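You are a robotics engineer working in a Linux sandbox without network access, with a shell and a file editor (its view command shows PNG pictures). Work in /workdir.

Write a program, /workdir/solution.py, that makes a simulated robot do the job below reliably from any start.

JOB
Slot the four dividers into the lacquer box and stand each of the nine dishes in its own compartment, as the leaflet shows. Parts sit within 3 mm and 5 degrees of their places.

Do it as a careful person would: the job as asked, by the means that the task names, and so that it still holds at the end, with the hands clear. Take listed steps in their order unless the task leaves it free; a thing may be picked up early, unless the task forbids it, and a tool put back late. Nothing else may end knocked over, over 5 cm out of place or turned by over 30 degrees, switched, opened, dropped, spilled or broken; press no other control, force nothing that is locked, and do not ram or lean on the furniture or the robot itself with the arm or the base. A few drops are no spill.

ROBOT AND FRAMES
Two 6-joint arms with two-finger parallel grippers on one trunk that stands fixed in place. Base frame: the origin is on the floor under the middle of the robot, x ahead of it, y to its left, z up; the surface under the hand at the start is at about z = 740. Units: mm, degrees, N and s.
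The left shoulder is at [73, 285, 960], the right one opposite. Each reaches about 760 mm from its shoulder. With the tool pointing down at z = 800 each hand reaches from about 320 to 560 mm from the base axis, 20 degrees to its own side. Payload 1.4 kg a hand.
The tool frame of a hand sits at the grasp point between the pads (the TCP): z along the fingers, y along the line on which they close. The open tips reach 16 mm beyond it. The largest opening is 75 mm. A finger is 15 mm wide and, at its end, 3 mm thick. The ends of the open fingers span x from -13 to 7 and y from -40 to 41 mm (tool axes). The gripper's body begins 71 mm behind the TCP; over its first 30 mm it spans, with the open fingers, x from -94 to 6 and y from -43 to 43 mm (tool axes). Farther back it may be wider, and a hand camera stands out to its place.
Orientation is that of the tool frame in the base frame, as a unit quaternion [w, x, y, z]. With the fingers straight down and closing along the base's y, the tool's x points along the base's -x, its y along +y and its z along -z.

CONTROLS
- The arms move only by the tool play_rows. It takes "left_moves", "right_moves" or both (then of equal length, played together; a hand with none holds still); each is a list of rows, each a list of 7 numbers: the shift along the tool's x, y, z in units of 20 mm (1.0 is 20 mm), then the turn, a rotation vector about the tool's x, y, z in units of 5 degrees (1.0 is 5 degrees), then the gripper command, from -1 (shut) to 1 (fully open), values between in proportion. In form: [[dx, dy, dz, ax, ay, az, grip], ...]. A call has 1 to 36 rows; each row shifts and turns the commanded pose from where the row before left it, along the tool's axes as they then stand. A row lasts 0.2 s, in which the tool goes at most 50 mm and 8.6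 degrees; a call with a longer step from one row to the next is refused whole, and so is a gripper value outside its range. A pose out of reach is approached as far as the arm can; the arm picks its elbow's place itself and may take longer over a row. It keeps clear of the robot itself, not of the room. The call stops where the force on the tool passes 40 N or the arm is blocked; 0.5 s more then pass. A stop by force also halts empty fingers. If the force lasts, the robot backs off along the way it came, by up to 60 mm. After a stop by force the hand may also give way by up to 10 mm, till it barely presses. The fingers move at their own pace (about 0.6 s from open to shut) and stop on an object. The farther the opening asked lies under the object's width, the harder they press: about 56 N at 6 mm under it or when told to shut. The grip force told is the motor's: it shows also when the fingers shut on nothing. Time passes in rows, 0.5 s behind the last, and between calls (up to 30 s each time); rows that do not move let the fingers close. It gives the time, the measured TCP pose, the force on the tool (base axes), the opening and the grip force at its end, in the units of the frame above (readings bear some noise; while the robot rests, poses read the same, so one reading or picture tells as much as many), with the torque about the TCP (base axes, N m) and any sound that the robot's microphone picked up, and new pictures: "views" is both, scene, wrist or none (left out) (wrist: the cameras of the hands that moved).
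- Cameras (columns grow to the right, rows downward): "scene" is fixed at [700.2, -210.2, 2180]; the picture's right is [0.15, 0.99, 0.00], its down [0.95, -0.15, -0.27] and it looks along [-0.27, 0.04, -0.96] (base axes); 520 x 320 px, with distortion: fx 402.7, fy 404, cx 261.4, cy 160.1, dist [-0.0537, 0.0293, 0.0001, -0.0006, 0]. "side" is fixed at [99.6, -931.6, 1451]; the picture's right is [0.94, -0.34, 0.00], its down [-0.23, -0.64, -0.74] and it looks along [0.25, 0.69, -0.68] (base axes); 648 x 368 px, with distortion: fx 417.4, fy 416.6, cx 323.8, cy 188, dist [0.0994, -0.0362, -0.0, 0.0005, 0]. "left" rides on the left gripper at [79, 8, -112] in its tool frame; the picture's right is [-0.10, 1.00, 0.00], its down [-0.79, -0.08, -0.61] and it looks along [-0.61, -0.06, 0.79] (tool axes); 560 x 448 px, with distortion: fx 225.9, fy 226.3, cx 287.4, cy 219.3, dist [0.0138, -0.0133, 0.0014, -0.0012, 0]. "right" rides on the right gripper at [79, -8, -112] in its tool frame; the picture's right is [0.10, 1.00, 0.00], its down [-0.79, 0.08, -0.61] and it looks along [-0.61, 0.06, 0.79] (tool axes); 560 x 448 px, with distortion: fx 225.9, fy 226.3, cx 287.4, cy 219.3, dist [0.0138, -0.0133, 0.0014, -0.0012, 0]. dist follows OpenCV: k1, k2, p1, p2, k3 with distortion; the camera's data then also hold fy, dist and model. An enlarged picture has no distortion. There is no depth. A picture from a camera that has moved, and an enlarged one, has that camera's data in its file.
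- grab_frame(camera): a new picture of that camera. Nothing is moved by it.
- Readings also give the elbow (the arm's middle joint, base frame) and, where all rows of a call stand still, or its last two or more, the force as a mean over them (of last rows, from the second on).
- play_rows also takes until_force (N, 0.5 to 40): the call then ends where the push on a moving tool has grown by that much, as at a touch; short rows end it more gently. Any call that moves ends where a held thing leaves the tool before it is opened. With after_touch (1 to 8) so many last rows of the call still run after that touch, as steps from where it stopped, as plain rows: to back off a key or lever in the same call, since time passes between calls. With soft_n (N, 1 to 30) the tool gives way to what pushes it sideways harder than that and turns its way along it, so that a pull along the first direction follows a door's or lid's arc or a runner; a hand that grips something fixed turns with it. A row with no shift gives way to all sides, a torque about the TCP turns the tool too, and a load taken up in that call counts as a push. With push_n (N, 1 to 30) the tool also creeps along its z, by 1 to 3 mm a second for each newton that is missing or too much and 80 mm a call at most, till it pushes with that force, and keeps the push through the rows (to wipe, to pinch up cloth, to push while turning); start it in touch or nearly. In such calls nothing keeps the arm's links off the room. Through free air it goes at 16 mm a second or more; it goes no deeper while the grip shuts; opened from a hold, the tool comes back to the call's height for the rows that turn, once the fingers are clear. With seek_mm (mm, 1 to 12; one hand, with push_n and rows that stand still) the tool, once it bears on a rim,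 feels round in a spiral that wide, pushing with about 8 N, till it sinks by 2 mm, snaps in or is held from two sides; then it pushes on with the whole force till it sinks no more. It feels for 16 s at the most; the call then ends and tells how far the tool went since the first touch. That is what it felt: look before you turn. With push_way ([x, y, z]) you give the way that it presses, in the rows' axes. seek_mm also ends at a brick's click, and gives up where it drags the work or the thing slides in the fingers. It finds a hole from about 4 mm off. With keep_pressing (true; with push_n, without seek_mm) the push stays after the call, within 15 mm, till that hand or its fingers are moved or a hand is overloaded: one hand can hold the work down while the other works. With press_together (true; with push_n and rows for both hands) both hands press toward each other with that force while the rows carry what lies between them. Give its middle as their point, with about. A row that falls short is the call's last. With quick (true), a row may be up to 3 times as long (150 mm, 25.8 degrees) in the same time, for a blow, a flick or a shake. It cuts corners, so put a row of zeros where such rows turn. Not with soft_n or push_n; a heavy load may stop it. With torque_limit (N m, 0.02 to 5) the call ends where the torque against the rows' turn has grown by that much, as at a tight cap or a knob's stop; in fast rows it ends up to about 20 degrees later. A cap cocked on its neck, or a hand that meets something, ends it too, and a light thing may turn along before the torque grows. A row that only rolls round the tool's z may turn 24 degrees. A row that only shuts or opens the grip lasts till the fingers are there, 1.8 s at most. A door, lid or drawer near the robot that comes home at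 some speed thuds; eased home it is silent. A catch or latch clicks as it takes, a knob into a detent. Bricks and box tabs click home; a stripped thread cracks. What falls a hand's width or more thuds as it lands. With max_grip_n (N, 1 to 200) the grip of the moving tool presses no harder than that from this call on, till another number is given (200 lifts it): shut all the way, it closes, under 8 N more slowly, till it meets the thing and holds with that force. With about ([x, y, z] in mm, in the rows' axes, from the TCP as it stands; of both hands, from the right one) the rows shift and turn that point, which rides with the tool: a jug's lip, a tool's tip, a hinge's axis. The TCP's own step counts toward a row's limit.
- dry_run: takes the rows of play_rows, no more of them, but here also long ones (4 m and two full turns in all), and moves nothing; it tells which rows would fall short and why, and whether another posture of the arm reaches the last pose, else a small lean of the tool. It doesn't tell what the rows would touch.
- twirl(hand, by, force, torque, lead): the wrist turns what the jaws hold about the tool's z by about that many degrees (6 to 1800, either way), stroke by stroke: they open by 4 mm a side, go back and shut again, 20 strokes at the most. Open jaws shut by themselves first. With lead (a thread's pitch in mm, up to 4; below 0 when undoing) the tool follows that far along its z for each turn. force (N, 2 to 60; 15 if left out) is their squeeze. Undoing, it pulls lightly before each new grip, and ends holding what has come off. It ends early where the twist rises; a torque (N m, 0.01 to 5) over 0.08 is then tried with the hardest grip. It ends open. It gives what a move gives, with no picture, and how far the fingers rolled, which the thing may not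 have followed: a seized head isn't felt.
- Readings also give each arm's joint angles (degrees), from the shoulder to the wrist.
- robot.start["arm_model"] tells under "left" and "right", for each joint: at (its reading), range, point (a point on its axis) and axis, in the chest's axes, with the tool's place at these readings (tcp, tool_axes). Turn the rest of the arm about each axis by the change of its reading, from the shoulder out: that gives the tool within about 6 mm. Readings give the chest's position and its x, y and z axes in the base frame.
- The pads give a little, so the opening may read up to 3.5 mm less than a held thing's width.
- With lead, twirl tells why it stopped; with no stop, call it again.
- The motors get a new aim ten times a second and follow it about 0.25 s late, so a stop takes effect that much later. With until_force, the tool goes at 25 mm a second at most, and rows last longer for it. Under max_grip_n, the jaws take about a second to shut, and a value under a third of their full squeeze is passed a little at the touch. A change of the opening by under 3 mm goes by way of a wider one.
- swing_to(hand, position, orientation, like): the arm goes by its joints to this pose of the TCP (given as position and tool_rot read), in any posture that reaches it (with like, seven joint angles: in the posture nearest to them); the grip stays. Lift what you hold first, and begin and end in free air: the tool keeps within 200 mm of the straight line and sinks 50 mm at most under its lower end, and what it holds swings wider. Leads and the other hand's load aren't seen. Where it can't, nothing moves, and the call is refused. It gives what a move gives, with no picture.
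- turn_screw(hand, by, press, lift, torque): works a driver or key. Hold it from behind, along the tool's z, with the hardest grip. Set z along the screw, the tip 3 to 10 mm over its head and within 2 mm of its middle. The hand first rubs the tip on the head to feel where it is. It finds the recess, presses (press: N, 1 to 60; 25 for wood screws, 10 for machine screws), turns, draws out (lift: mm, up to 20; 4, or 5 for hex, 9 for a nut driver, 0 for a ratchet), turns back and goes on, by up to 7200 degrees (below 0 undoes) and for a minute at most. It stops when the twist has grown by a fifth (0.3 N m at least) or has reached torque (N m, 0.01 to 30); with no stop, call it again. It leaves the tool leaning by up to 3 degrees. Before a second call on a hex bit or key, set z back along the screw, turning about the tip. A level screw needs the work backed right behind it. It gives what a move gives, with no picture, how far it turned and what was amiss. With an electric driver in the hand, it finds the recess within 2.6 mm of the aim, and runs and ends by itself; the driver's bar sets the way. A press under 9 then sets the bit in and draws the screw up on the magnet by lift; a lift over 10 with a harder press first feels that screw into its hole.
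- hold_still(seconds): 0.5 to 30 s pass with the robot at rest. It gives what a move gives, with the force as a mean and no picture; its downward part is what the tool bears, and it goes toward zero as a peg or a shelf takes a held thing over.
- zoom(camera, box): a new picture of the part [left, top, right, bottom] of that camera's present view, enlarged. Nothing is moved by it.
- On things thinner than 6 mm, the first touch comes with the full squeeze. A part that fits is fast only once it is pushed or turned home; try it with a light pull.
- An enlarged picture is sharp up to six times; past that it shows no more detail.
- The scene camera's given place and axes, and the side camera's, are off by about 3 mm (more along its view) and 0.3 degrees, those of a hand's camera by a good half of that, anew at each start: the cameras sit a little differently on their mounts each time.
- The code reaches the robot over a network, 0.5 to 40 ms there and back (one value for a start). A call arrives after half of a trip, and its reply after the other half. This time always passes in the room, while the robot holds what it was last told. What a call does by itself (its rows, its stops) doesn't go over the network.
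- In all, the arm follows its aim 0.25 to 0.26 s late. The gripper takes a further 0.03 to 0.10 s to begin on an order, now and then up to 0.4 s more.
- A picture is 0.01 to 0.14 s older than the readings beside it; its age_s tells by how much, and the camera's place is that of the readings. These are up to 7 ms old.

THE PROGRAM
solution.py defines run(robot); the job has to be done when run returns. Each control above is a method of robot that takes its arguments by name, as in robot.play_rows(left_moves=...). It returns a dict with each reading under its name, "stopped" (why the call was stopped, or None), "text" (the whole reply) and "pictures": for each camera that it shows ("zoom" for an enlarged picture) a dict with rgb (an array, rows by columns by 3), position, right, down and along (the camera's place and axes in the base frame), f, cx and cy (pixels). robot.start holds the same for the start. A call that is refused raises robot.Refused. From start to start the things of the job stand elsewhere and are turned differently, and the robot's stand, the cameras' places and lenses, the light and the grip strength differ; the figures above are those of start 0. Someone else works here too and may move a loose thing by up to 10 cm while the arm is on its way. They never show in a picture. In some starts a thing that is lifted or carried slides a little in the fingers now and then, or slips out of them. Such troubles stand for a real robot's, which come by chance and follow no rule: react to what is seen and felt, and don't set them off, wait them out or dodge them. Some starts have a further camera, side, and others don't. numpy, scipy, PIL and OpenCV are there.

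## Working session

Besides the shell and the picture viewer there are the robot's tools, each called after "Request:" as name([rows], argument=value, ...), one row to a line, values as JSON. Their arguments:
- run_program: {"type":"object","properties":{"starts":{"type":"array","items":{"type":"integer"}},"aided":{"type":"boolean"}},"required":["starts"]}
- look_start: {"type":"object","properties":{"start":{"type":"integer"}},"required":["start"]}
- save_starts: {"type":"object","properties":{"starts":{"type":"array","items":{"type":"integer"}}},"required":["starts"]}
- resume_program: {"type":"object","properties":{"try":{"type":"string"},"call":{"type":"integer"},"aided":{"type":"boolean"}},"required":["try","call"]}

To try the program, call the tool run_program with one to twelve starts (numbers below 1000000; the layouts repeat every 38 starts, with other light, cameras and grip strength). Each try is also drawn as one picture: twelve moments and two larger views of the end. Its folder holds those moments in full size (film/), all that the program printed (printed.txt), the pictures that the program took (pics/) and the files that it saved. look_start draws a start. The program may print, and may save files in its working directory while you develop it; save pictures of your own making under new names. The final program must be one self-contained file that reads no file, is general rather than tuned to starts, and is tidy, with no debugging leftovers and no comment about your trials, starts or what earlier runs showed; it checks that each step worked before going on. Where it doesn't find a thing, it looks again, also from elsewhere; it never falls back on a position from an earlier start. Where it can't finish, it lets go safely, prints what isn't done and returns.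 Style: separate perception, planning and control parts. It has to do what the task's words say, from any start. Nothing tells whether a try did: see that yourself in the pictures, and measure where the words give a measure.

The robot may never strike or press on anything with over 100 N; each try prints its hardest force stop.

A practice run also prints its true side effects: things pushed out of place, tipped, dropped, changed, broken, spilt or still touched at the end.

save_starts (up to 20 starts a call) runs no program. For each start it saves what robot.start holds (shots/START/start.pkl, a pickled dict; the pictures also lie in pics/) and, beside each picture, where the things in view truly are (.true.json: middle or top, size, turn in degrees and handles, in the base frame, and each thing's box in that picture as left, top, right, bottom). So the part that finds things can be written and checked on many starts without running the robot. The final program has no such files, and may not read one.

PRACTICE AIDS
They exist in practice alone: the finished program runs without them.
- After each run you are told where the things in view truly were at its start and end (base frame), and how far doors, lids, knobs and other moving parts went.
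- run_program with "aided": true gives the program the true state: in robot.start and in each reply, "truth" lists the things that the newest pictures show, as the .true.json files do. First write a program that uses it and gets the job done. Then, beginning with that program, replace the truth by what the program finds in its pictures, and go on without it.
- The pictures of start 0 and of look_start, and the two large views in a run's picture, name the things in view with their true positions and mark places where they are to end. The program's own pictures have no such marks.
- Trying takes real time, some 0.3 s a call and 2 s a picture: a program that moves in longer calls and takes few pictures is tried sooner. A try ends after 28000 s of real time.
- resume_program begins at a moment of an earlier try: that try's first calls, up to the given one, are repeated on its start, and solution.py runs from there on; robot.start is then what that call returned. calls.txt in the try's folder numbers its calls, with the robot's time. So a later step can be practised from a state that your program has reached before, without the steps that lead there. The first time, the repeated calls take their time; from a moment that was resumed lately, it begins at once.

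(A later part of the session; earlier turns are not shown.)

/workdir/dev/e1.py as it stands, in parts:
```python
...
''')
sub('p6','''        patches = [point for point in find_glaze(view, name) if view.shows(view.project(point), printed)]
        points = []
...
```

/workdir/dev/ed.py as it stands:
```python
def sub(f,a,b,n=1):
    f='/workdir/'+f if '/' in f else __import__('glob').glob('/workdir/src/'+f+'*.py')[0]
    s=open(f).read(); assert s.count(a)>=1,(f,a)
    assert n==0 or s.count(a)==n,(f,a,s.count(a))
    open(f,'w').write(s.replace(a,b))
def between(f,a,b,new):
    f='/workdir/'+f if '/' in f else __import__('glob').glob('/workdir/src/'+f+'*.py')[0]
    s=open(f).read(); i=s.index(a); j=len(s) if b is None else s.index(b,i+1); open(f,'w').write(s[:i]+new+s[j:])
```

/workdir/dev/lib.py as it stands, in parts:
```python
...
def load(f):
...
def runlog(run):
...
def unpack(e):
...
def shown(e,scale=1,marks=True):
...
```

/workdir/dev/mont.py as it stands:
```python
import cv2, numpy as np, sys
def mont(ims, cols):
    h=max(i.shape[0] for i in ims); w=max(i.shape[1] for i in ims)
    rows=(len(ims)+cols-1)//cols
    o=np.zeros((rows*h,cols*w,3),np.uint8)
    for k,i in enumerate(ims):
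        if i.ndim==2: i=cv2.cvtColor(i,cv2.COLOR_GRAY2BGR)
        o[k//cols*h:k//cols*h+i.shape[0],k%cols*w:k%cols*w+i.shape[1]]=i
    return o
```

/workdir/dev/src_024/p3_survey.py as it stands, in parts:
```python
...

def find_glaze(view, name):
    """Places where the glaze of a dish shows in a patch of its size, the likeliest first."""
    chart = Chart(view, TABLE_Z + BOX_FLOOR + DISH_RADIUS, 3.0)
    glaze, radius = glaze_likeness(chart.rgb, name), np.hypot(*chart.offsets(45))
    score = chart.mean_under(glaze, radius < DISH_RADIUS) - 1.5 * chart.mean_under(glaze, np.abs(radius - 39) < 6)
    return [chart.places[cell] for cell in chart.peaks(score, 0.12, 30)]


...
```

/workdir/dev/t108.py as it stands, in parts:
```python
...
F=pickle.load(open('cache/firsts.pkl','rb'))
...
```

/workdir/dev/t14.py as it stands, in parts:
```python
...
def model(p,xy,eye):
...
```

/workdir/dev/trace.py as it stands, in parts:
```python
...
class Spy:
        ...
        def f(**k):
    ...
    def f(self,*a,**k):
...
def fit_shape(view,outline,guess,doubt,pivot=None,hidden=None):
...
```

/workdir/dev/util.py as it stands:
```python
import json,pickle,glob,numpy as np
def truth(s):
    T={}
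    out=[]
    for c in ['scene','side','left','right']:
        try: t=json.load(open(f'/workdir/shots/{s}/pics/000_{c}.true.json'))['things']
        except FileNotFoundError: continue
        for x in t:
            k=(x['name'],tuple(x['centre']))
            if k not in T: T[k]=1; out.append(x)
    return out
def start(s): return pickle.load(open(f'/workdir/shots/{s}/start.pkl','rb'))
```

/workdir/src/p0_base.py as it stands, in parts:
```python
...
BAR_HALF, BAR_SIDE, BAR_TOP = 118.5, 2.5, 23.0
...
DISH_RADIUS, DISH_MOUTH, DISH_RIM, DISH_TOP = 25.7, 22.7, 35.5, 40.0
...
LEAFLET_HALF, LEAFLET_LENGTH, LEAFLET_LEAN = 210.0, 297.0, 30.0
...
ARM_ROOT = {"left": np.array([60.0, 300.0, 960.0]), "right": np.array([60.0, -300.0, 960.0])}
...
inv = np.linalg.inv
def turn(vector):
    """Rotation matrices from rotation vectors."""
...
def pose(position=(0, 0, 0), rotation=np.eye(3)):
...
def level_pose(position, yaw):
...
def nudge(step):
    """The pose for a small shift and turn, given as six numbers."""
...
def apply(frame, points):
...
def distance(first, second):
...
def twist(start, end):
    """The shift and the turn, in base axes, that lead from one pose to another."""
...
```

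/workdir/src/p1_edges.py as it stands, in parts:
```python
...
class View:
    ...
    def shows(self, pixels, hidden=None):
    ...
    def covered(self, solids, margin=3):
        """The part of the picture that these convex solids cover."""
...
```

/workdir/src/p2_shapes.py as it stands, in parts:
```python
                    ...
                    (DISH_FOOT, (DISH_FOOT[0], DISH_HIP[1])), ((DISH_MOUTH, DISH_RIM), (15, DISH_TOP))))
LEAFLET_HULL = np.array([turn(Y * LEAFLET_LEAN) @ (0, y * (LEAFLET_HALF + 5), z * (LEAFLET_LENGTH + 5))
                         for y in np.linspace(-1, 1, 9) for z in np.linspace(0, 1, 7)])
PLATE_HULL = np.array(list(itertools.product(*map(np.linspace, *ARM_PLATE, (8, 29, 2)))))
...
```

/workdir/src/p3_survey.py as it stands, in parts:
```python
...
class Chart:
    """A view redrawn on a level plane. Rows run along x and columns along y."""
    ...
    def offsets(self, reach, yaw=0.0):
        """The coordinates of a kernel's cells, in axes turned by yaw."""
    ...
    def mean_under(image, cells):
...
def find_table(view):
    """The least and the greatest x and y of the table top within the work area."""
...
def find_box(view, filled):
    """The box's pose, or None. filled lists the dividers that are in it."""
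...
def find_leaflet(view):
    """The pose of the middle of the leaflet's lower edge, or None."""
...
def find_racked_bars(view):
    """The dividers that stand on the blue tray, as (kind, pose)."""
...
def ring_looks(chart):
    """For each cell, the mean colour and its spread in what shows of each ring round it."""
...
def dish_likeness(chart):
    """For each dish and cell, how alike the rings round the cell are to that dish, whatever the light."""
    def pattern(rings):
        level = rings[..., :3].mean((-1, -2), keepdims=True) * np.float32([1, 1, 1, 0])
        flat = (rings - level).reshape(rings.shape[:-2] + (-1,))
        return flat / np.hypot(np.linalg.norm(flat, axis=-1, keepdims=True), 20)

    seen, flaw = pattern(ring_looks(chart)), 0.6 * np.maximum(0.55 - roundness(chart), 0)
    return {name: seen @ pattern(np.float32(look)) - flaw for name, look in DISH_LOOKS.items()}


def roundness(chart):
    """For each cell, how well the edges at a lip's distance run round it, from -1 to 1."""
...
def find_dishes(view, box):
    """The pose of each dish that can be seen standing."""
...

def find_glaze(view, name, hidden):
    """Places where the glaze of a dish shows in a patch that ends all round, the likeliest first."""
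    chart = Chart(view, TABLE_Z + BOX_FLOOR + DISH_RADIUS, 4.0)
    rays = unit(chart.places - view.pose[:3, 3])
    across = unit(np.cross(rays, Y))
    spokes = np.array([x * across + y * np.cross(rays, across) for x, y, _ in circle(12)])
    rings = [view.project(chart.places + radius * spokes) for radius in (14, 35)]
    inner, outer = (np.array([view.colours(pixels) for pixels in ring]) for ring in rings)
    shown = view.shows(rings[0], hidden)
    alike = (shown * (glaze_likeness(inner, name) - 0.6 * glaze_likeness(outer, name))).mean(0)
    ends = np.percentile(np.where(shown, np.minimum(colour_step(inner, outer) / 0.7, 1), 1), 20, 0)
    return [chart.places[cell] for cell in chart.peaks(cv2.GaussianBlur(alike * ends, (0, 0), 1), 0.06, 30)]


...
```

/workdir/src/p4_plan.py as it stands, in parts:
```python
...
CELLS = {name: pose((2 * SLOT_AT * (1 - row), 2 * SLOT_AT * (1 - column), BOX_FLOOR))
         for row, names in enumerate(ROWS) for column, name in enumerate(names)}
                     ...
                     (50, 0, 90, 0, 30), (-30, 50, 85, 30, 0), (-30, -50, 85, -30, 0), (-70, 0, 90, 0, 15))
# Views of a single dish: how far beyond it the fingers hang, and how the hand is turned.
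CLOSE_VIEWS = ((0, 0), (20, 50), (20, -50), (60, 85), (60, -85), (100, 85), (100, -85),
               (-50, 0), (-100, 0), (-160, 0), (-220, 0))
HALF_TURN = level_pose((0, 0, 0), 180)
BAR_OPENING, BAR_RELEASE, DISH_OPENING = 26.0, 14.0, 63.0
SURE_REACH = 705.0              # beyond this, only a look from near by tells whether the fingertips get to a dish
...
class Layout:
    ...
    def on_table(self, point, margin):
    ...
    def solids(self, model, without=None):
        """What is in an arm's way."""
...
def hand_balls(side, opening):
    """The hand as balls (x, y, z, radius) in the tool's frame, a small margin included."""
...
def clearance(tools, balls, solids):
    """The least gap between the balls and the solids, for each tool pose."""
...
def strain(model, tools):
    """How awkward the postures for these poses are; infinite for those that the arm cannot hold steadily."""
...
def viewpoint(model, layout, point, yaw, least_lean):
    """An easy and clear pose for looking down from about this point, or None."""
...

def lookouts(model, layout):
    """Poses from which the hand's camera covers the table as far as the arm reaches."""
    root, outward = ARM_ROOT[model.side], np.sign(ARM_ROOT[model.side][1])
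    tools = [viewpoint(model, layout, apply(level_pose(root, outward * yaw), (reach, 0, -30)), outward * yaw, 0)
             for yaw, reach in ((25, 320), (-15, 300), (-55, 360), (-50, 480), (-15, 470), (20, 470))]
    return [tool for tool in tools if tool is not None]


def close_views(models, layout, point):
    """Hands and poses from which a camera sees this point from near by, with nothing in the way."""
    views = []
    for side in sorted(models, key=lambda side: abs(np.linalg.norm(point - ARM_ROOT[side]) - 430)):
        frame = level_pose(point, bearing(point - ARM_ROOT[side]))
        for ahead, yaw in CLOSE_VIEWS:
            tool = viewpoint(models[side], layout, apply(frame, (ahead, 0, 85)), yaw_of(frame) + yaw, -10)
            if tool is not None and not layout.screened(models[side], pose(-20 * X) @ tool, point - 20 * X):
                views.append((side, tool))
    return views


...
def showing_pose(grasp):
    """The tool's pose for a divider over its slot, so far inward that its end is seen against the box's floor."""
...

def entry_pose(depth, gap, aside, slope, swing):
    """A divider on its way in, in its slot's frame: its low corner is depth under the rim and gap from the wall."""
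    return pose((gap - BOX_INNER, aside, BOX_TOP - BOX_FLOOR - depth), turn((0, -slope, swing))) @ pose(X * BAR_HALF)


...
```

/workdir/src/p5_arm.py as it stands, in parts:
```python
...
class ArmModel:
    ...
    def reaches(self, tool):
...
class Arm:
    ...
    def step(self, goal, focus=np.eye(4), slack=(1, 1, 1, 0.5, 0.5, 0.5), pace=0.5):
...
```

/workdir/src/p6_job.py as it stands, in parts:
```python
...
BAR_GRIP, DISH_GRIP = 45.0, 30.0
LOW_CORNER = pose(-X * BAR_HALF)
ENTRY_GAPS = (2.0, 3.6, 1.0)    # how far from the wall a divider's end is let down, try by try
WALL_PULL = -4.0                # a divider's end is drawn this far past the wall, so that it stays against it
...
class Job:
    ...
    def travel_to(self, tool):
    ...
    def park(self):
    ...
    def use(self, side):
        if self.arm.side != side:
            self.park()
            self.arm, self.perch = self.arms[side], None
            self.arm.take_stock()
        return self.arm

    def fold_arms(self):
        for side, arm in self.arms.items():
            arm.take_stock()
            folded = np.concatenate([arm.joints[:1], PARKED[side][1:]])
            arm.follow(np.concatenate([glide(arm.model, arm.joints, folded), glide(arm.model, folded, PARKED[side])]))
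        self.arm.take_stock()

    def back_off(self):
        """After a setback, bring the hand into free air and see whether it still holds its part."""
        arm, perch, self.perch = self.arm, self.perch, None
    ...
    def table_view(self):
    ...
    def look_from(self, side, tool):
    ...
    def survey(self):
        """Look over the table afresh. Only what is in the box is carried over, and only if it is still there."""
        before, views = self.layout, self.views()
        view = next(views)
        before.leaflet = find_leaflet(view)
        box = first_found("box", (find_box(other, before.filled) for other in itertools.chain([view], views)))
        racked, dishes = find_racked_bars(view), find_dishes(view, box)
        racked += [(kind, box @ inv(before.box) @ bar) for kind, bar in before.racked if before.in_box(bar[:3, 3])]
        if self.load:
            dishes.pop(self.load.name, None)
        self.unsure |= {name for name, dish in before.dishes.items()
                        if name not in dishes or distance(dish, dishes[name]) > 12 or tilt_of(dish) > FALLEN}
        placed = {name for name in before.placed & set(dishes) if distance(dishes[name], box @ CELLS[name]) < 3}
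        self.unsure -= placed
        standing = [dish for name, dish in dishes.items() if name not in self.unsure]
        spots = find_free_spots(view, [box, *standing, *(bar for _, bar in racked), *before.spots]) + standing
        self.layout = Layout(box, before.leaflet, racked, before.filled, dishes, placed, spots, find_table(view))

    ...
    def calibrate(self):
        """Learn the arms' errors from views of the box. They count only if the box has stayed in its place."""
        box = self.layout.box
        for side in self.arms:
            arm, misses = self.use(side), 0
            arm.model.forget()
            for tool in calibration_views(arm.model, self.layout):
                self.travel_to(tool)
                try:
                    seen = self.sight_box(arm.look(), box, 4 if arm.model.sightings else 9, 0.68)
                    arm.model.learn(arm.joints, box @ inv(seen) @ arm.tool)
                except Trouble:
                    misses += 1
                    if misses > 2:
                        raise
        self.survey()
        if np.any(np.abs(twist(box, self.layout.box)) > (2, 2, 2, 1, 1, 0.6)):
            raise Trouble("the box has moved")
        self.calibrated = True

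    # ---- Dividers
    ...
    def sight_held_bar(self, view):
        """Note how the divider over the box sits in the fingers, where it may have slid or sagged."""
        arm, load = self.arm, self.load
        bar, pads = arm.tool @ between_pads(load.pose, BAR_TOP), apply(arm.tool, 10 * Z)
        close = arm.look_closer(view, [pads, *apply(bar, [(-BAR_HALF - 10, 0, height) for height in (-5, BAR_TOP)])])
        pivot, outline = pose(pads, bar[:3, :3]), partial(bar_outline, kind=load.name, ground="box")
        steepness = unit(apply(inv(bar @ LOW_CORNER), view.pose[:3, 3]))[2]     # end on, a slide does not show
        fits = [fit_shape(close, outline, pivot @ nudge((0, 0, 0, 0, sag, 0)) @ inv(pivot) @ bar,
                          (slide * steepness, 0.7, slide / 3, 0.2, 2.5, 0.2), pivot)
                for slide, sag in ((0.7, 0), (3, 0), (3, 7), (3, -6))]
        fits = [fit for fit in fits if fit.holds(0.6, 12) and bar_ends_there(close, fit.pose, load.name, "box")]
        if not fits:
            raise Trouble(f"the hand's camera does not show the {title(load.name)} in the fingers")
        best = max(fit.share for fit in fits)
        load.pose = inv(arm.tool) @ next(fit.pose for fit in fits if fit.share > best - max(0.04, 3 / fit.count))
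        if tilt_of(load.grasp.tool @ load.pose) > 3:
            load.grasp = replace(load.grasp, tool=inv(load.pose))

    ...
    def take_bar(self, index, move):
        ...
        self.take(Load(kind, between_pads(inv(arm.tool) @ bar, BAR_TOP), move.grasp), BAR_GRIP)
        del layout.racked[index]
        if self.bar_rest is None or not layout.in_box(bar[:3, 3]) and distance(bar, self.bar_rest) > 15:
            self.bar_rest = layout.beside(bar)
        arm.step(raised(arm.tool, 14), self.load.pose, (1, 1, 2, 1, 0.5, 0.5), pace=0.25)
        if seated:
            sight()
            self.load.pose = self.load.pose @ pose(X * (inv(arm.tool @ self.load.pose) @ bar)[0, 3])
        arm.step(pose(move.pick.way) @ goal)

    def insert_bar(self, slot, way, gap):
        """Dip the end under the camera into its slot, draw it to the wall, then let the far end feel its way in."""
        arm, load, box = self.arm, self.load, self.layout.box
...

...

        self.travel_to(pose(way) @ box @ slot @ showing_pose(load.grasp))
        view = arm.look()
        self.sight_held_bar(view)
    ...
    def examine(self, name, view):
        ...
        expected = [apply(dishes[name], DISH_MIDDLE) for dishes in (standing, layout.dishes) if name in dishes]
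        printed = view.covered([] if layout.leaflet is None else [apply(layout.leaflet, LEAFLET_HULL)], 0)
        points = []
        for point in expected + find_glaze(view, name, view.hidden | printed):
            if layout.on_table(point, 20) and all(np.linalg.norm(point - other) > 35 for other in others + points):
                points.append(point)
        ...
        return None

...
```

View /workdir/dev/a.png

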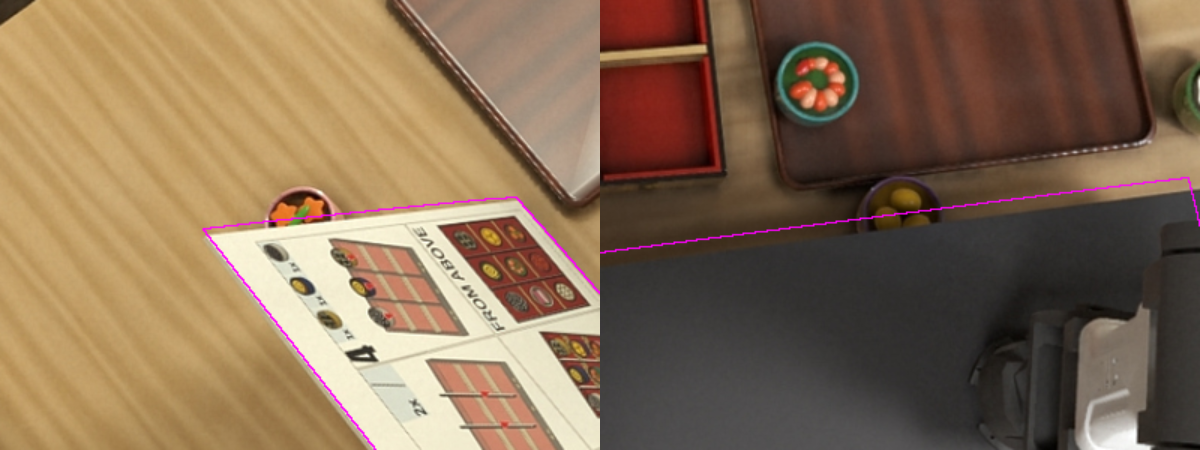

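```bash
cd /workdir/dev; cat > e4.py <<'EOF'
from ed import *
sub('p2','y * (LEAFLET_HALF + 5), z * (LEAFLET_LENGTH + 5))','y * (LEAFLET_HALF + 2), z * (LEAFLET_LENGTH + 10))')
sub('p3','def find_glaze(view, name, hidden):','def find_glaze(view, name):')
sub('p3','view.shows(rings[0], hidden)','view.shows(rings[0])')
sub('p3','''    seen, flaw = pattern(ring_looks(chart)), 0.6 * np.maximum(0.55 - roundness(chart), 0)
''','''    unseen = chart.mean_under(~chart.shown, np.hypot(*chart.offsets(DISH_RADIUS)) < DISH_RADIUS)
    seen, flaw = pattern(ring_looks(chart)), 0.6 * np.maximum(0.55 - roundness(chart), 0) + 0.25 * unseen ** 2
''')
sub('p6','''        self.park()
        yield self.table_view()
        for side in [self.arm.side] if self.load else self.arms:
            for tool in lookouts(self.models[side], self.layout):
                yield self.look_from(side, tool)
''','''        self.park()
        view = self.table_view()
        self.layout.leaflet = find_leaflet(view)
        yield self.blanked(view)
        for side in [self.arm.side] if self.load else self.arms:
            for tool in lookouts(self.models[side], self.layout):
                yield self.blanked(self.look_from(side, tool))

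    def blanked(self, view):
        """The view without the arms' plate and the leaflet, which may hide a part of a dish."""
        screens = ((self.arm.model.base, PLATE_HULL), (self.layout.leaflet, LEAFLET_HULL))
        view.hidden |= view.covered([apply(frame, hull) for frame, hull in screens if frame is not None], 0)
        return view
''')
sub('p6','''        before.leaflet = find_leaflet(view)
''','')
sub('p6','''        printed = view.covered([] if layout.leaflet is None else [apply(layout.leaflet, LEAFLET_HULL)], 0)
''','')
sub('p6','find_glaze(view, name, view.hidden | printed)','find_glaze(view, name)')
sub('p6','layout.on_table(point, 20)','layout.on_table(point, 35)')
sub('p6','''        self.calibrated = True
''','''        self.calibrated, self.unsure = True, set(CELLS) - set(self.layout.dishes)
''')
between('p4','def lookouts','def close_views','''def lookouts(model, layout):
    """Poses from which the hand's camera covers the table as far as the arm reaches."""
    root, outward = ARM_ROOT[model.side], np.sign(ARM_ROOT[model.side][1])
    tools = [viewpoint(model, layout, apply(level_pose(root, outward * swing), (reach, 0, -60)), outward * yaw, 0)
             for swing, reach, yaw in LOOKOUTS]
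    return [tool for tool in tools if tool is not None]


''')
sub('p4','''# Views of a single dish:''','''# Views over the table: how far outward the arm swings, how far it reaches, and how far outward the hand is turned.
LOOKOUTS = ((10, 520, 50), (0, 460, -40), (-10, 280, -10), (-20, 340, 60), (20, 520, -20), (30, 340, 70),
            (-40, 400, -80), (10, 580, 10))
# Views of a single dish:''')
EOF
python3 e4.py; cat > t109.py <<'EOF'
from t108 import *
import multiprocessing as mp
def one(a):
    run,base,es=a; s=''
    for e in es:
        cv2.setNumThreads(1); r=[]
        for m in (0,1):
            v=unpack(e)
            if m: 
                lf=find_leaflet(v); v.hidden|=v.covered([apply(base,PLATE_HULL),apply(lf,LEAFLET_HULL)],0)
            box=find_box(v,e['filled']); r.append((box,find_racked_bars(v),find_dishes(v,e['box']),find_table(v)))
        (b0,r0,d0,t0),(b1,r1,d1,t1)=r
        if b0 is None or b1 is None or distance(b0,b1)>.5: s+=' box'
        if len(r0)!=len(r1): s+=' bars %d %d'%(len(r0),len(r1))
        for n in CELLS:
            if n not in d1 or n not in d0 or distance(d0[n],d1[n])>1: s+=' %s %s %s'%(n,*[d[n][:2,3].round() if n in d else None for d in (d0,d1)])
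        if np.abs(t0-t1).max()>15: s+=' table %s %s'%(t0.ravel(),t1.ravel())
    return run+s if s else None
if __name__=='__main__':
    for s in mp.Pool(2).imap(one,F[15:]):
        if s: print(s,flush=True)
EOF
time timeout 570 python3 t109.py
```

```text
045_start131 lotus root None None
050_start167 chestnut None [ 182. -267.] chestnut None [ 182. -266.]
050_start196 carrot None [ 776. -317.] carrot None [ 776. -317.]
real	7m26.326s
user	14m1.522s
sys	0m26.508s
```

```bash
cd /workdir/dev; cat sum.sh; bash sum.sh 050_start172 170 | head -24; echo; bash sum.sh 045_start134 170 | head -30; echo;  bash sum.sh 050_start167 170 | head -30; cat t84.py
```

```text
#!/bin/bash
grep -E "^DROP|^TROUBLE|Traceback|Error|STRAY|SLID|STOOD|^FETCH_DISH|PUT_ASIDE|SEARCH|Not in|All div" /workdir/runs/$1/printed.txt | sed -e "s/the hand's camera does not show/NOSHOW/; s/array//g; s/  */ /g" | cut -c1-${2:-150}
TROUBLE c111 NOSHOW the plain divider in the fingers [337. -21. 845.] 13.9
PUT_ASIDE
TROUBLE c134 the plain divider does not go into its slot [343. 199. 824.] 13.7
SEARCH_BAR plain c147
TROUBLE c184 the plain divider is nowhere to be seen [502. 460. 929.] 74.6
SEARCH_BAR plain c197
TROUBLE c234 the plain divider is nowhere to be seen [498. 460. 930.] 74.6
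SEARCH_BAR plain c247
TROUBLE c284 the plain divider is nowhere to be seen [503. 462. 930.] 74.6
SEARCH_BAR plain c297
TROUBLE c334 the plain divider is nowhere to be seen [502. 458. 931.] 74.6
SEARCH_BAR plain c347
TROUBLE c384 the plain divider is nowhere to be seen [501. 460. 932.] 74.6
SEARCH_BAR plain c397
TROUBLE c434 the plain divider is nowhere to be seen [501. 460. 932.] 74.6
SEARCH_BAR plain c447
TROUBLE c482 the plain divider is nowhere to be seen [513. 180. 931.] 74.6
SEARCH_BAR plain c495
TROUBLE c530 the plain divider is nowhere to be seen [514. 179. 931.] 74.6
SEARCH_BAR plain c543
TROUBLE c578 the plain divider is nowhere to be seen [514. 179. 931.] 74.6
SEARCH_BAR plain c591
TROUBLE c626 the plain divider is nowhere to be seen [515. 179. 930.] 74.6
SEARCH_BAR plain c639

TROUBLE c201 NOSHOW the box where it was [303. -32. 831.] 4.4
PUT_ASIDE
TROUBLE c223 the black divider does not go into its slot [335. 249. 825.] 13.9
FETCH_DISH black bean c264
 STOOD black bean [ 1.21 -0.96 0.07] 0.2 
FETCH_DISH egg roll c284
 STOOD egg roll [-1.13 1.68 0.11] 0.3 
FETCH_DISH egg roll c307
 STOOD egg roll [ 0.53 -0.8 0.1 ] 0.3 
FETCH_DISH kelp roll c324
 STOOD kelp roll [ 0.54 -0.07 0.07] 0.3 
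FETCH_DISH fish cake c343
 STOOD fish cake [-0.34 -1. 0.05] 0.2 
FETCH_DISH prawn c361
 STOOD prawn [ 0.05 -0.77 0.06] 0.1 
FETCH_DISH chestnut c380
 STOOD chestnut [-0.17 -0.27 0.03] 0.0 
FETCH_DISH lotus root c403
 STOOD lotus root [-0.09 -2.29 0.06] 0.1 
FETCH_DISH lotus root c426
 STOOD lotus root [0.02 0.26 0.05] 0.3 
FETCH_DISH salmon roe c450
 STOOD salmon roe [0.05 0.5 0.06] 0.1 
FETCH_DISH carrot c470
 STOOD carrot [-0.54 -1.43 0.01] 0.1 
All dividers and dishes are in their places.

TROUBLE c134 the left arm was stopped: stopped in row 10 (left hand): the held thing left the tool; the commanded [297. 330. 824.] 0.0
SEARCH_BAR black c176
TROUBLE c201 NOSHOW the black divider where it was [355. 207. 834.] 74.9
SEARCH_BAR black c214
TROUBLE c238 NOSHOW the black divider where it was [355. 207. 834.] 74.9
SEARCH_BAR black c251
TROUBLE c275 NOSHOW the black divider where it was [354. 209. 832.] 74.9
SEARCH_BAR black c288
TROUBLE c314 NOSHOW the black divider where it was [303. 281. 843.] 26.9
SEARCH_BAR black c327
TROUBLE c353 NOSHOW the black divider where it was [302. 282. 843.] 25.8
SEARCH_BAR black c366
TROUBLE c392 NOSHOW the black divider where it was [306. 280. 843.] 26.3
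SEARCH_BAR black c405
TROUBLE c431 NOSHOW the black divider where it was [302. 280. 843.] 25.8
SEARCH_BAR black c444
TROUBLE c470 NOSHOW the black divider where it was [302. 281. 842.] 25.8
SEARCH_BAR black c483
TROUBLE c509 NOSHOW the black divider where it was [305. 280. 842.] 26.9
SEARCH_BAR black c522
TROUBLE c548 NOSHOW the black divider where it was [302. 281. 843.] 26.0
SEARCH_BAR black c561
TROUBLE c587 NOSHOW the black divider where it was [302. 280. 844.] 26.0
SEARCH_BAR black c600
TROUBLE c626 NOSHOW the black divider where it was [304. 281. 842.] 25.6
SEARCH_BAR black c639
TROUBLE c665 NOSHOW the black divider where it was [301. 280. 844.] 25.6
SEARCH_BAR black c678
TROUBLE c704 NOSHOW the black divider where it was [303. 280. 843.] 26.0
Not in place: black divider, black bean dish, egg roll dish, kelp roll dish, fish cake dish, prawn dish, chestnut dish, lotus root dish, salmon roe dish, carrot dish
import glob,re,sys
n=0;runs=0
for r in sorted(glob.glob('/workdir/runs/0[2-9]*')):
    if int(r.split('/')[-1][:3])<int(sys.argv[1]): continue
    try: T=open(r+'/printed.txt').read().split('\n')
    except: continue
    runs+=1; what=None
    for i,l in enumerate(T):
        if l.startswith(('FETCH_','DELIVER_')): what=l
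        if l.startswith('TROUBLE') and ('left the tool' in l or 'not come up' in l):
            st=next((m for m in T[i:i+12] if 'STRAY' in m),'')
            g=re.search(r'\(array\(\[(.*?)\]\), (\d+)',st)
            print(r.split('/')[-1],what,(re.search(r'row \d+',l) or [''])[0],l[l.rindex('['):],'->',g and ([round(float(x)) for x in g[1].split(',')],g[2]),'OK' if any(m.startswith('All div') for m in T) else 'FAIL')
print(runs)
```

```bash
cd /workdir/dev; python3 t84.py 0 | grep -E "BAR|^[0-9]+$"; grep -lE "TROUBLE.*divider in the fingers" ../runs/0*/printed.txt | cut -d/ -f3 | tr '\n' ' '; echo; grep -B22 -A6 "TROUBLE c111" ../runs/050_start172/printed.txt | cut -c1-170; sed -n 104,113p ../runs/050_start172/calls.txt | cut -c1-200; cat show.py
```

```text
026_start72 FETCH_BAR black c114 row 11 [434. 313. 825.] 0.0 -> None FAIL
027_start50 FETCH_BAR plain c94 row 9 [462. 314. 825.] 0.0 -> None OK
043_start34 DELIVER_BAR black c172 row 10 [419. -11. 828.] 0.0 -> None FAIL
050_start167 FETCH_BAR black c124 row 10 [297. 330. 824.] 0.0 -> None FAIL
174
022_start73 043_start72 050_start172 
   #28 c98 box 0.83/332 [-0.04 -0.4  -0.23  0.09 -0.09  0.15]
   #28 c98 box 0.83/332 [-0.04 -0.42 -0.21  0.08 -0.09  0.15]
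   #28 c98 box 0.82/332 [5.55 0.11 2.72 0.67 0.35 0.4 ]
   #28 c98 bar 0.96/280 [ 0.13  0.24 -0.07 -0.47  0.08 -0.06]
   #28 c98 bar 0.94/278 [ 0.9  -2.1  -7.46  0.58 -2.78  1.49]
   #28 c98 bar 0.88/262 [ 0.96 -4.01 -4.28  0.6   3.45 -1.4 ]
   #28 c98 bar 0.88/255 [  1.91  -6.48 -10.27   1.96  -0.39  -0.37]
FETCH_BAR plain c98
 PLAN spin 0 left lean -5 cost 0.1 firm 1 yaw 0 at [-55.   0.  17.] via None
   #29 c100 bar 0.93/259 [-0.66  0.95 -2.64  0.02  0.06 -0.33]
   #30 c102 bar 1.00/244 [-1.07  0.43  0.    0.   -0.    0.35]
      step [-0.01  4.19  3.   -7.   -0.01  0.21] miss [-0.29 -0.31 -0.16 -0.02  0.26  0.01] F [-1.  0.  0.]
      step [-0.11  3.4   1.07 -4.3   0.19  0.  ] miss [-1.   -0.23 -0.81  0.19  0.39 -0.12] F [ 0.  0. -2.]
   #31 c105 bar 0.99/175 [ 0.19 -1.53 -0.   -0.   -0.   -0.19]
   grip 0 -> 4.3
      step [ 0.09 -2.23 -0.04  1.99 -0.05 -0.07] miss [-0.34  0.43 -0.55 -0.1  -0.27  0.03] F [-2.  1. -0.]
      step [-0.12 -5.68 -3.56  9.13 -0.05  0.08] miss [-0.11  0.28 -0.97 -0.06  0.1   0.02] F [ 1. -0. -1.]
DELIVER_BAR plain c108
   #33 c111 bar 0.08/112 [ 0.02 -0.27  0.01  0.06  0.28  0.05]
   #33 c111 bar 0.05/115 [-2.07  0.12  0.06  0.08  0.04 -0.01]
   #33 c111 bar 0.06/120 [-5.11  0.44 -0.15  0.   -1.14  0.01]
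   #33 c111 bar 0.07/104 [-0.1   1.    0.14 -0.05  0.66 -0.03]
TROUBLE c111 the hand's camera does not show the plain divider in the fingers [337. -21. 845.] 13.9
Setback: the hand's camera does not show the plain divider in the fingers
SURVEY #34 c125 box [ 244.92 -293.06] 9.1 bars 1 + 1 dishes 9 placed 0 leaflet True
DELIVER_BAR plain c125
PUT_ASIDE
      step [-0.12  5.01  3.   -7.3  -0.01 -0.08] miss [-3.86 -2.08  9.49 -0.2   0.8  -0.24] F [-0.  0.  6.]
      step [ 0.11  0.1  -0.17  0.11 -0.09  0.08] miss [-3.38 -1.77  9.49 -0.27  0.86 -0.05] F [1. 1. 5.]
104 206.8 s play_rows
105 206.8 s grab_frame
106 208.0 s play_rows
107 210.1 s play_rows
108 212.8 s play_rows
109 217.8 s play_rows
110 217.8 s grab_frame
111 217.8 s zoom
112 221.2 s play_rows
113 222.6 s swing_to
# show.py run idx,idx,... [scale] [x0,y0,x1,y1] [nomarks]
from lib import *
L=runlog(sys.argv[1]); sc=float(sys.argv[3]) if len(sys.argv)>3 else 1
b=[int(int(x)*sc) for x in (sys.argv[4] if len(sys.argv)>4 else '0,0,560,330').split(',')]
ims=[]
for i in map(int,sys.argv[2].split(',')):
    im=np.ascontiguousarray(shown(L[i],sc,len(sys.argv)<6)[b[1]:b[3],b[0]:b[2]]); cv2.putText(im,str(i),(3,15),0,.5,(255,255,255)); ims.append(im)
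cv2.imwrite('/workdir/dev/a.png',mont(ims,max(1,min(len(ims),1700//ims[0].shape[1]))))
```

```bash
cd /workdir/dev; cat > t110.py <<'EOF'
from lib import *
L=runlog('050_start172'); M=runlog('045_start134')
j=[i for i,e in enumerate(M) if e['call'] in(200,201,202)]; print(j)
ims=[shown(L[31],1,False),shown(L[32],1,False),shown(M[j[0]],1,False)]
a=[i for i,e in enumerate(L) if not e['wrist']]
ims+=[cv2.resize(shown(L[i],1,False)[100:900,300:1300],(560,448)) for i in (a[1],34)]
k=[i for i,e in enumerate(M) if not e['wrist'] and i>j[0]][0]; ims.append(cv2.resize(shown(M[k],1,False)[100:900,300:1300],(560,448)))
cv2.imwrite('a.png',mont(ims,3))
EOF
python3 t110.py
```

```text
[59, 60]
```

View /workdir/dev/a.png

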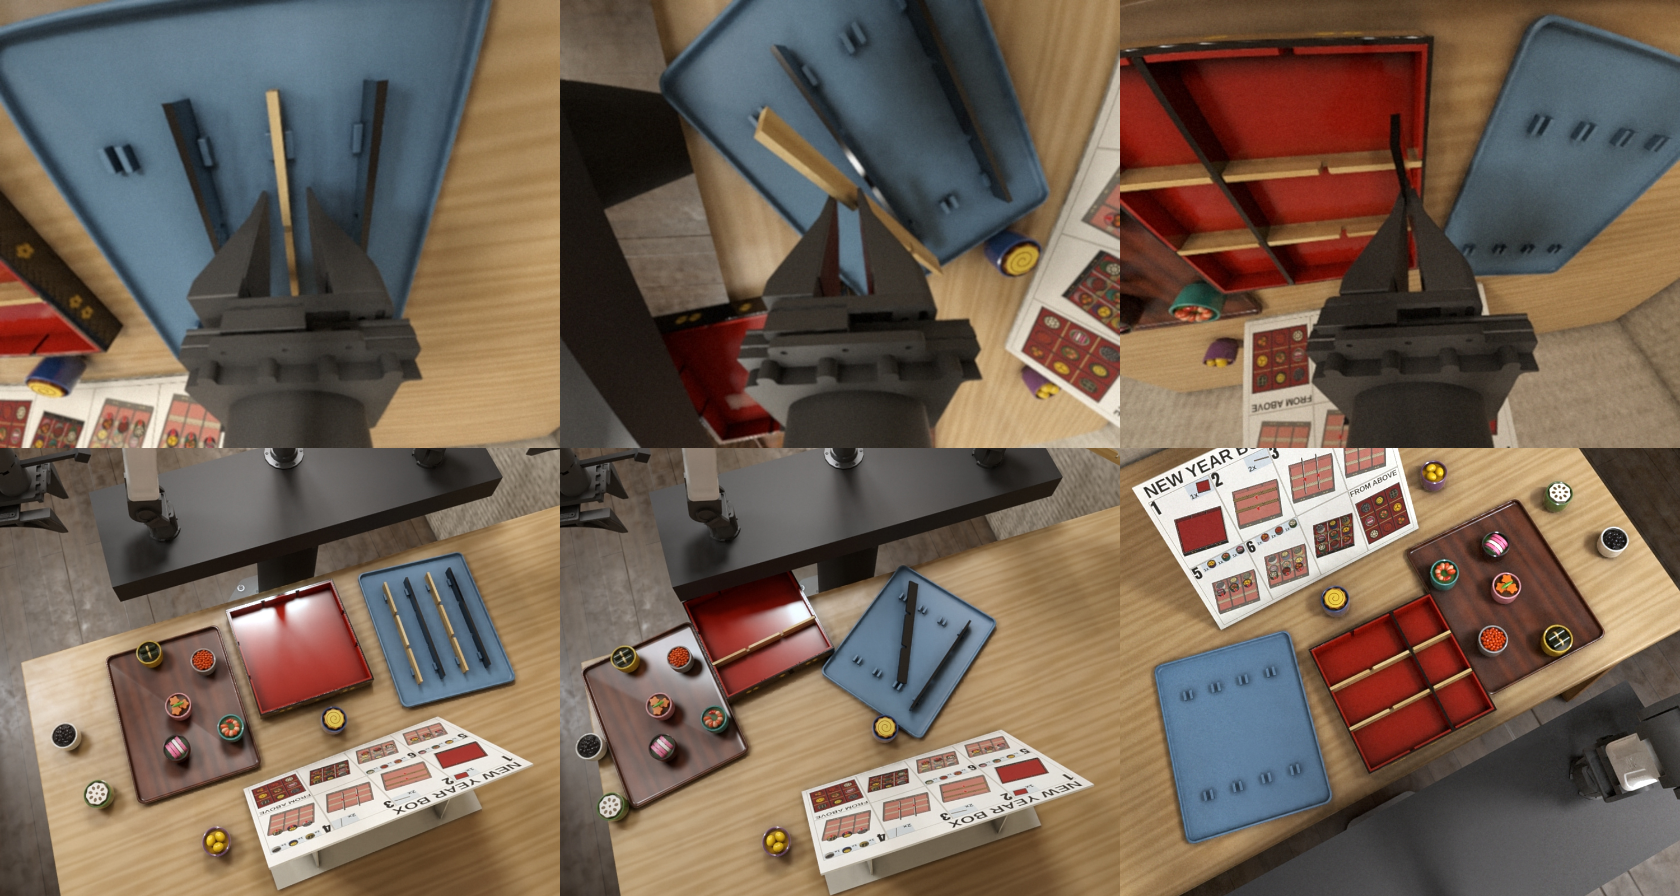

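```bash
cd /workdir/dev; cat > t111.py <<'EOF'
import glob,re,numpy as np
n=0
for r in sorted(glob.glob('/workdir/runs/0[2-9]*')):
    try: T=open(r+'/printed.txt',errors='ignore').read().split('\n')
    except: continue
    for i,l in enumerate(T):
        if l.startswith('DELIVER_BAR'):
            F=[re.match(r'\s+#(\d+) c\d+ bar ([\d.]+)/(\d+) \[(.*)\]',m) for m in T[i+1:i+5]]
            if not all(F): continue
            n+=1; sh=[float(f[2]) for f in F]; k=next(k for k in range(4) if sh[k]>max(sh)-.04); d=np.array(F[k][4].split(),float); d[4]+=(0,0,7,-6)[k]
            if abs(d[4])>2.5 or max(sh)<.7: print(r[-14:],l,F[k][1],sh,d[[0,2,4]])
print(n)
EOF
python3 t111.py
```

```text
ns/023_start39 DELIVER_BAR black c135 44 [1.0, 1.0, 1.0, 1.0] [-0.06  0.1   2.68]
ns/023_start42 DELIVER_BAR black c132 41 [1.0, 1.0, 1.0, 1.0] [-0.57  0.13  3.8 ]
ns/023_start42 DELIVER_BAR black c162 52 [1.0, 1.0, 0.97, 1.0] [-0.63  0.12  3.65]
ns/023_start56 DELIVER_BAR black c134 43 [1.0, 1.0, 1.0, 0.81] [0.16 0.03 4.74]
ns/023_start73 DELIVER_BAR black c135 41 [1.0, 1.0, 1.0, 1.0] [-0.82  0.14  4.84]
ns/023_start73 DELIVER_BAR black c160 50 [1.0, 1.0, 1.0, 1.0] [-0.42  0.11  4.64]
ns/024_start39 DELIVER_BAR black c194 59 [0.63, 0.84, 1.0, 0.83] [-2.63 -5.19  4.47]
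ns/024_start42 DELIVER_BAR black c130 41 [1.0, 1.0, 1.0, 1.0] [-0.98  0.15  4.28]
ns/024_start42 DELIVER_BAR black c162 52 [1.0, 1.0, 0.97, 1.0] [-1.02  0.12  2.85]
ns/024_start43 DELIVER_BAR black c256 66 [1.0, 0.97, 1.0, 0.85] [-2.59 -0.19  2.57]
ns/024_start56 DELIVER_BAR black c134 43 [1.0, 1.0, 1.0, 0.79] [-0.13  0.03  2.87]
ns/025_start42 DELIVER_BAR black c144 46 [1.0, 1.0, 1.0, 1.0] [-0.59  0.12  4.06]
ns/025_start42 DELIVER_BAR black c169 55 [1.0, 1.0, 1.0, 1.0] [-0.48  0.09  3.01]
ns/026_start56 DELIVER_BAR plain c74 22 [1.0, 1.0, 1.0, 0.94] [ 0.23 -0.12  4.74]
ns/026_start73 DELIVER_BAR black c126 39 [1.0, 1.0, 1.0, 1.0] [-0.83  0.15  5.25]
ns/026_start73 DELIVER_BAR black c153 49 [1.0, 1.0, 1.0, 1.0] [-0.17  0.1   4.19]
ns/027_start73 DELIVER_BAR black c132 40 [1.0, 1.0, 1.0, 1.0] [-0.74  0.16  5.35]
ns/027_start73 DELIVER_BAR black c162 51 [1.0, 1.0, 0.93, 1.0] [-0.58  0.12  4.94]
ns/028_start48 DELIVER_BAR black c142 43 [1.0, 1.0, 1.0, 1.0] [-0.57  0.    4.12]
ns/028_start59 DELIVER_BAR black c137 45 [1.0, 1.0, 1.0, 1.0] [-0.42  0.1   3.65]
ns/028_start59 DELIVER_BAR black c167 55 [1.0, 1.0, 1.0, 1.0] [-0.16  0.08  3.98]
ns/028_start67 DELIVER_BAR black c139 46 [1.0, 1.0, 1.0, 1.0] [-0.74  0.16  4.61]
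ns/028_start67 DELIVER_BAR black c180 59 [1.0, 1.0, 0.98, 1.0] [-0.66  0.13  4.02]
ns/028_start69 DELIVER_BAR black c127 40 [1.0, 1.0, 1.0, 1.0] [-0.39  0.11  3.75]
ns/028_start69 DELIVER_BAR black c157 50 [1.0, 1.0, 1.0, 1.0] [-0.39  0.1   4.13]
ns/034_start49 DELIVER_BAR plain c77 23 [1.0, 1.0, 1.0, 0.82] [ 0.37 -0.07  4.62]
ns/034_start49 DELIVER_BAR black c136 43 [0.67, 0.9, 0.96, 0.64] [-2.67 -4.54  8.63]
ns/034_start64 DELIVER_BAR plain c104 33 [1.0, 1.0, 1.0, 0.81] [-0.   -0.08  4.6 ]
ns/034_start68 DELIVER_BAR plain c73 22 [1.0, 1.0, 1.0, 0.94] [-0.07 -0.13  4.02]
ns/034_start83 DELIVER_BAR plain c74 22 [1.0, 1.0, 1.0, 0.9] [ 0.07 -0.16  4.88]
ns/034_start88 DELIVER_BAR plain c111 34 [1.0, 1.0, 1.0, 1.0] [-2.16 -0.02  4.94]
s/035_start118 DELIVER_BAR black c132 41 [1.0, 1.0, 1.0, 1.0] [-0.11  0.09  4.36]
s/035_start118 DELIVER_BAR black c160 51 [1.0, 1.0, 1.0, 1.0] [-0.74  0.08  2.77]
s/035_start124 DELIVER_BAR black c132 41 [1.0, 1.0, 1.0, 1.0] [0.02 0.03 6.88]
ns/042_start72 DELIVER_BAR black c360 99 [0.67, 0.72, 1.0, 0.68] [-1.65 -0.49  4.9 ]
ns/043_start50 DELIVER_BAR plain c136 43 [1.0, 1.0, 0.99, 1.0] [ 0.31 -0.34 -3.9 ]
ns/043_start72 DELIVER_BAR black c245 76 [1.0, 1.0, 1.0, 1.0] [0.01 0.04 3.67]
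ns/043_start72 DELIVER_BAR black c263 79 [1.0, 1.0, 1.0, 0.95] [0.01 0.04 3.56]
ns/043_start72 DELIVER_BAR black c281 82 [0.72, 0.72, 1.0, 0.72] [-0.04 -0.    6.93]
ns/043_start72 DELIVER_BAR black c323 89 [0.77, 0.77, 1.0, 0.82] [0.04 0.13 7.27]
ns/043_start72 DELIVER_BAR black c391 106 [0.48, 0.52, 0.93, 0.5] [ 0.37  0.91 11.55]
ns/043_start72 DELIVER_BAR black c409 109 [0.53, 0.53, 0.93, 0.57] [ 0.35  0.83 11.  ]
ns/043_start72 DELIVER_BAR black c439 113 [0.45, 0.45, 0.87, 0.44] [ 0.36  0.88 11.38]
ns/043_start72 DELIVER_BAR black c457 116 [0.5, 0.45, 1.0, 0.47] [ 0.22  0.65 10.84]
ns/043_start72 DELIVER_BAR black c475 119 [0.52, 0.52, 1.0, 0.52] [ 0.22  0.58 10.25]
ns/043_start72 DELIVER_BAR black c505 123 [0.47, 0.45, 0.94, 0.48] [ 0.22  0.66 10.17]
ns/043_start72 DELIVER_BAR black c523 126 [0.48, 0.45, 0.94, 0.48] [ 0.22  0.58 10.23]
ns/043_start72 DELIVER_BAR black c541 129 [0.45, 0.48, 0.94, 0.45] [ 0.19  0.57 10.1 ]
ns/043_start72 DELIVER_BAR black c571 133 [0.59, 0.59, 1.0, 0.53] [0.11 0.36 9.47]
ns/043_start72 DELIVER_BAR black c589 136 [0.55, 0.52, 0.94, 0.52] [0.17 0.52 9.95]
ns/043_start72 DELIVER_BAR black c607 139 [0.48, 0.48, 0.88, 0.52] [0.1  0.36 9.49]
s/044_start110 DELIVER_BAR black c241 76 [1.0, 1.0, 1.0, 0.51] [0.24 0.09 3.8 ]
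ns/044_start34 DELIVER_BAR plain c74 22 [1.0, 1.0, 1.0, 1.0] [-0.45 -0.42  3.04]
ns/044_start34 DELIVER_BAR black c280 81 [0.94, 0.94, 1.0, 0.71] [-2.9  -1.29  5.12]
s/045_start127 DELIVER_BAR black c158 49 [1.0, 1.0, 1.0, 1.0] [-0.67  0.1   3.48]
s/045_start127 DELIVER_BAR black c186 59 [1.0, 1.0, 1.0, 1.0] [-0.09  0.06  2.72]
s/045_start130 DELIVER_BAR black c164 51 [1.0, 1.0, 0.78, 1.0] [-0.4   0.06  2.7 ]
s/045_start132 DELIVER_BAR plain c139 41 [1.0, 1.0, 1.0, 0.88] [ 0.02 -0.21  4.5 ]
s/045_start133 DELIVER_BAR black c145 45 [1.0, 1.0, 1.0, 0.85] [0.04 0.06 3.53]
s/045_start134 DELIVER_BAR black c198 60 [0.62, 0.6, 0.53, 0.59] [-1.83 -0.07  8.63]
s/045_start134 DELIVER_BAR black c246 67 [0.96, 1.0, 0.69, 0.9] [-1.6   3.54  3.97]
s/045_start135 DELIVER_BAR black c126 39 [1.0, 1.0, 1.0, 1.0] [-0.62  0.09  2.94]
s/045_start135 DELIVER_BAR black c159 50 [1.0, 1.0, 1.0, 1.0] [0.03 0.07 2.77]
s/045_start158 DELIVER_BAR black c267 76 [0.31, 1.0, 1.0, 0.33] [0.61 1.17 6.05]
s/047_start143 DELIVER_BAR black c208 64 [1.0, 1.0, 1.0, 1.0] [-0.55  0.07  2.94]
s/047_start143 DELIVER_BAR black c237 74 [1.0, 1.0, 1.0, 1.0] [-1.   0.1  2.7]
s/047_start145 DELIVER_BAR black c155 51 [1.0, 1.0, 1.0, 1.0] [-0.6   0.12  3.85]
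s/047_start149 DELIVER_BAR black c126 39 [1.0, 1.0, 1.0, 1.0] [-0.33  0.11  4.94]
s/047_start149 DELIVER_BAR black c156 49 [1.0, 1.0, 0.87, 1.0] [-0.55  0.1   4.31]
s/049_start156 DELIVER_BAR black c141 45 [1.0, 1.0, 0.86, 1.0] [-0.31  0.19  9.99]
s/049_start159 DELIVER_BAR black c128 42 [1.0, 1.0, 1.0, 0.81] [-0.27  0.05  3.3 ]
s/049_start159 DELIVER_BAR black c155 52 [1.0, 1.0, 1.0, 1.0] [0.14 0.1  2.58]
s/050_start168 DELIVER_BAR plain c75 22 [1.0, 1.0, 1.0, 0.86] [-0.   -0.19  4.14]
s/050_start168 DELIVER_BAR black c135 43 [1.0, 1.0, 1.0, 0.78] [-0.45 -0.08  4.65]
s/050_start169 DELIVER_BAR black c171 55 [1.0, 1.0, 1.0, 1.0] [-0.19  0.06  5.43]
s/050_start171 DELIVER_BAR plain c119 36 [0.85, 0.84, 1.0, 0.91] [-2.66 -4.86 10.74]
s/050_start172 DELIVER_BAR plain c108 33 [0.08, 0.05, 0.06, 0.07] [0.02 0.01 0.28]
s/050_start186 DELIVER_BAR plain c78 23 [1.0, 1.0, 1.0, 1.0] [-1.46 -0.49  2.7 ]
s/050_start186 DELIVER_BAR plain c109 33 [1.0, 1.0, 1.0, 0.88] [ 0.63 -0.21  2.75]
s/050_start186 DELIVER_BAR black c143 45 [1.0, 1.0, 1.0, 1.0] [-0.83 -0.08  3.02]
574
```

```bash
cd /workdir/dev; cat > e5.py <<'EOF'
from ed import *
sub('p4','''def entry_pose(''','''def carrying_pose(model, layout, load, tool):
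    """The tool's pose with the divider's far end tipped up, so that it catches on nothing if it sags on the way."""
    corner = tool @ load.pose @ LOW_CORNER
    tools = corner @ pose(rotation=turn(np.outer((-14, -10, -6), Y))) @ inv(corner) @ tool
    gaps = clearance(tools, hand_balls(model.side, 2 * BAR_SIDE), layout.solids(model))
    return next(iter(tools[np.isfinite(strain(model, tools)) & (gaps > 4)]), tool)


def entry_pose(''')
sub('p6','''LOW_CORNER = pose(-X * BAR_HALF)
''','')
sub('p4','''HALF_TURN = level_pose((0, 0, 0), 180)
''','''HALF_TURN, LOW_CORNER = level_pose((0, 0, 0), 180), pose(-X * BAR_HALF)
''')
sub('p6','''        arm.step(pose(move.pick.way) @ goal)

    def insert_bar''','''        arm.step(pose(move.pick.way) @ goal)
        self.travel_to(carrying_pose(arm.model, layout, self.load, arm.tool))

    def insert_bar''')
sub('p6','''        self.travel_to(pose(way) @ box @ slot @ showing_pose(load.grasp))
''','''        self.travel_to(carrying_pose(arm.model, self.layout, load, pose(way) @ box @ slot @ showing_pose(load.grasp)))
''')
sub('p6','nudge((0, 0, 0, 0, sag, 0))','nudge((0, 0, -drop, 0, sag, 0))')
sub('p6','for slide, sag in ((0.7, 0), (3, 0), (3, 7), (3, -6))]','for slide, drop, sag in ((0.7, 0, 0), (3, 0, 0), (3, 0, 7), (3, 0, -6), (3, 5, 7), (3, 5, 14))]')
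EOF
python3 e5.py; cat > t112.py <<'EOF'
from lib import *
ims=[]
for run,c in (('026_start72',125),('027_start50',104),('043_start34',173),('050_start167',134),('050_start172',112)):
    L=runlog(run); i=next(i for i,e in enumerate(L) if not e['wrist'] and e['call']>c); v=unpack(L[i]); print(run,i)
    ch=Chart(v,750,1.,(200,-200),(600,480)); ims.append(ch.rgb[::-1,::-1,::-1].astype(np.uint8))
cv2.imwrite('a.png',mont(ims,2))
for run,i in (('045_start134',60),('050_start171',36),('034_start49',43),('024_start39',59)):
    e=runlog(run)[i]; v=unpack(e); f=e['fits'][1]; v.hidden=cv2.imdecode(f['hidden'],0)
    for drop,sag in ((0,0),(0,7),(5,7),(5,14),(8,20)):
        P=f['pivot']; g=fit_shape(v,partial(bar_outline,**f['kw']),P@nudge((0,0,-drop,0,sag,0))@inv(P)@f['guess'],f['doubt'],P); print(run,drop,sag,'%.2f'%g.share,g.count,twist(np.eye(4),inv(P)@g.pose@inv(f['guess'])@P))
EOF
python3 t112.py
```

```text
026_start72 40
027_start50 33
043_start34 69
050_start167 43
050_start172 34
045_start134 0 0 0.62 55 [-1.82 -1.6  -0.25 -0.26  8.97  0.12]
045_start134 0 7 0.55 55 [-2.4  -1.57 -0.24  0.02 12.1  -0.02]
045_start134 5 7 0.56 57 [-1.1  -1.86 -4.75  0.04 12.48  0.1 ]
045_start134 5 14 0.55 56 [-1.47 -1.7  -4.77  0.24 14.18  0.2 ]
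045_start134 8 20 0.70 54 [-3.63 -0.87 -9.3   0.15 25.25  0.74]
050_start171 0 0 0.84 86 [-0.43  0.54 -1.26  0.15  2.74  0.48]
050_start171 0 7 1.00 100 [-2.66  0.34 -4.85  0.06 10.74  0.03]
050_start171 5 7 1.00 101 [-2.73  0.23 -6.94  0.14 10.92  0.04]
050_start171 5 14 1.00 101 [-2.73  0.23 -7.    0.15 10.94  0.04]
050_start171 8 20 1.00 102 [-2.76  0.19 -8.18  0.23 11.04  0.06]
034_start49 0 0 0.90 50 [-2.72  0.72 -4.03  0.01  7.88 -0.06]
034_start49 0 7 0.94 50 [-2.69  0.72 -4.48  0.04  8.63 -0.05]
034_start49 5 7 1.00 51 [-1.88  0.58 -7.89  0.18  9.71  0.11]
034_start49 5 14 1.00 51 [-1.88  0.57 -8.13  0.19 10.18  0.1 ]
034_start49 8 20 1.00 52 [-1.58  0.46 -9.71  0.16 11.11  0.09]
024_start39 0 0 0.83 63 [-2.88  0.66 -3.78 -0.01  0.1  -0.05]
024_start39 0 7 1.00 52 [-2.62  0.65 -5.22 -0.05  4.52 -0.16]
024_start39 5 7 1.00 54 [-2.06  0.54 -7.45 -0.09  5.31 -0.15]
024_start39 5 14 1.00 54 [-2.02  0.53 -7.83 -0.07  6.03 -0.15]
024_start39 8 20 0.98 54 [-1.73  0.46 -9.47 -0.17  8.12 -0.19]
```

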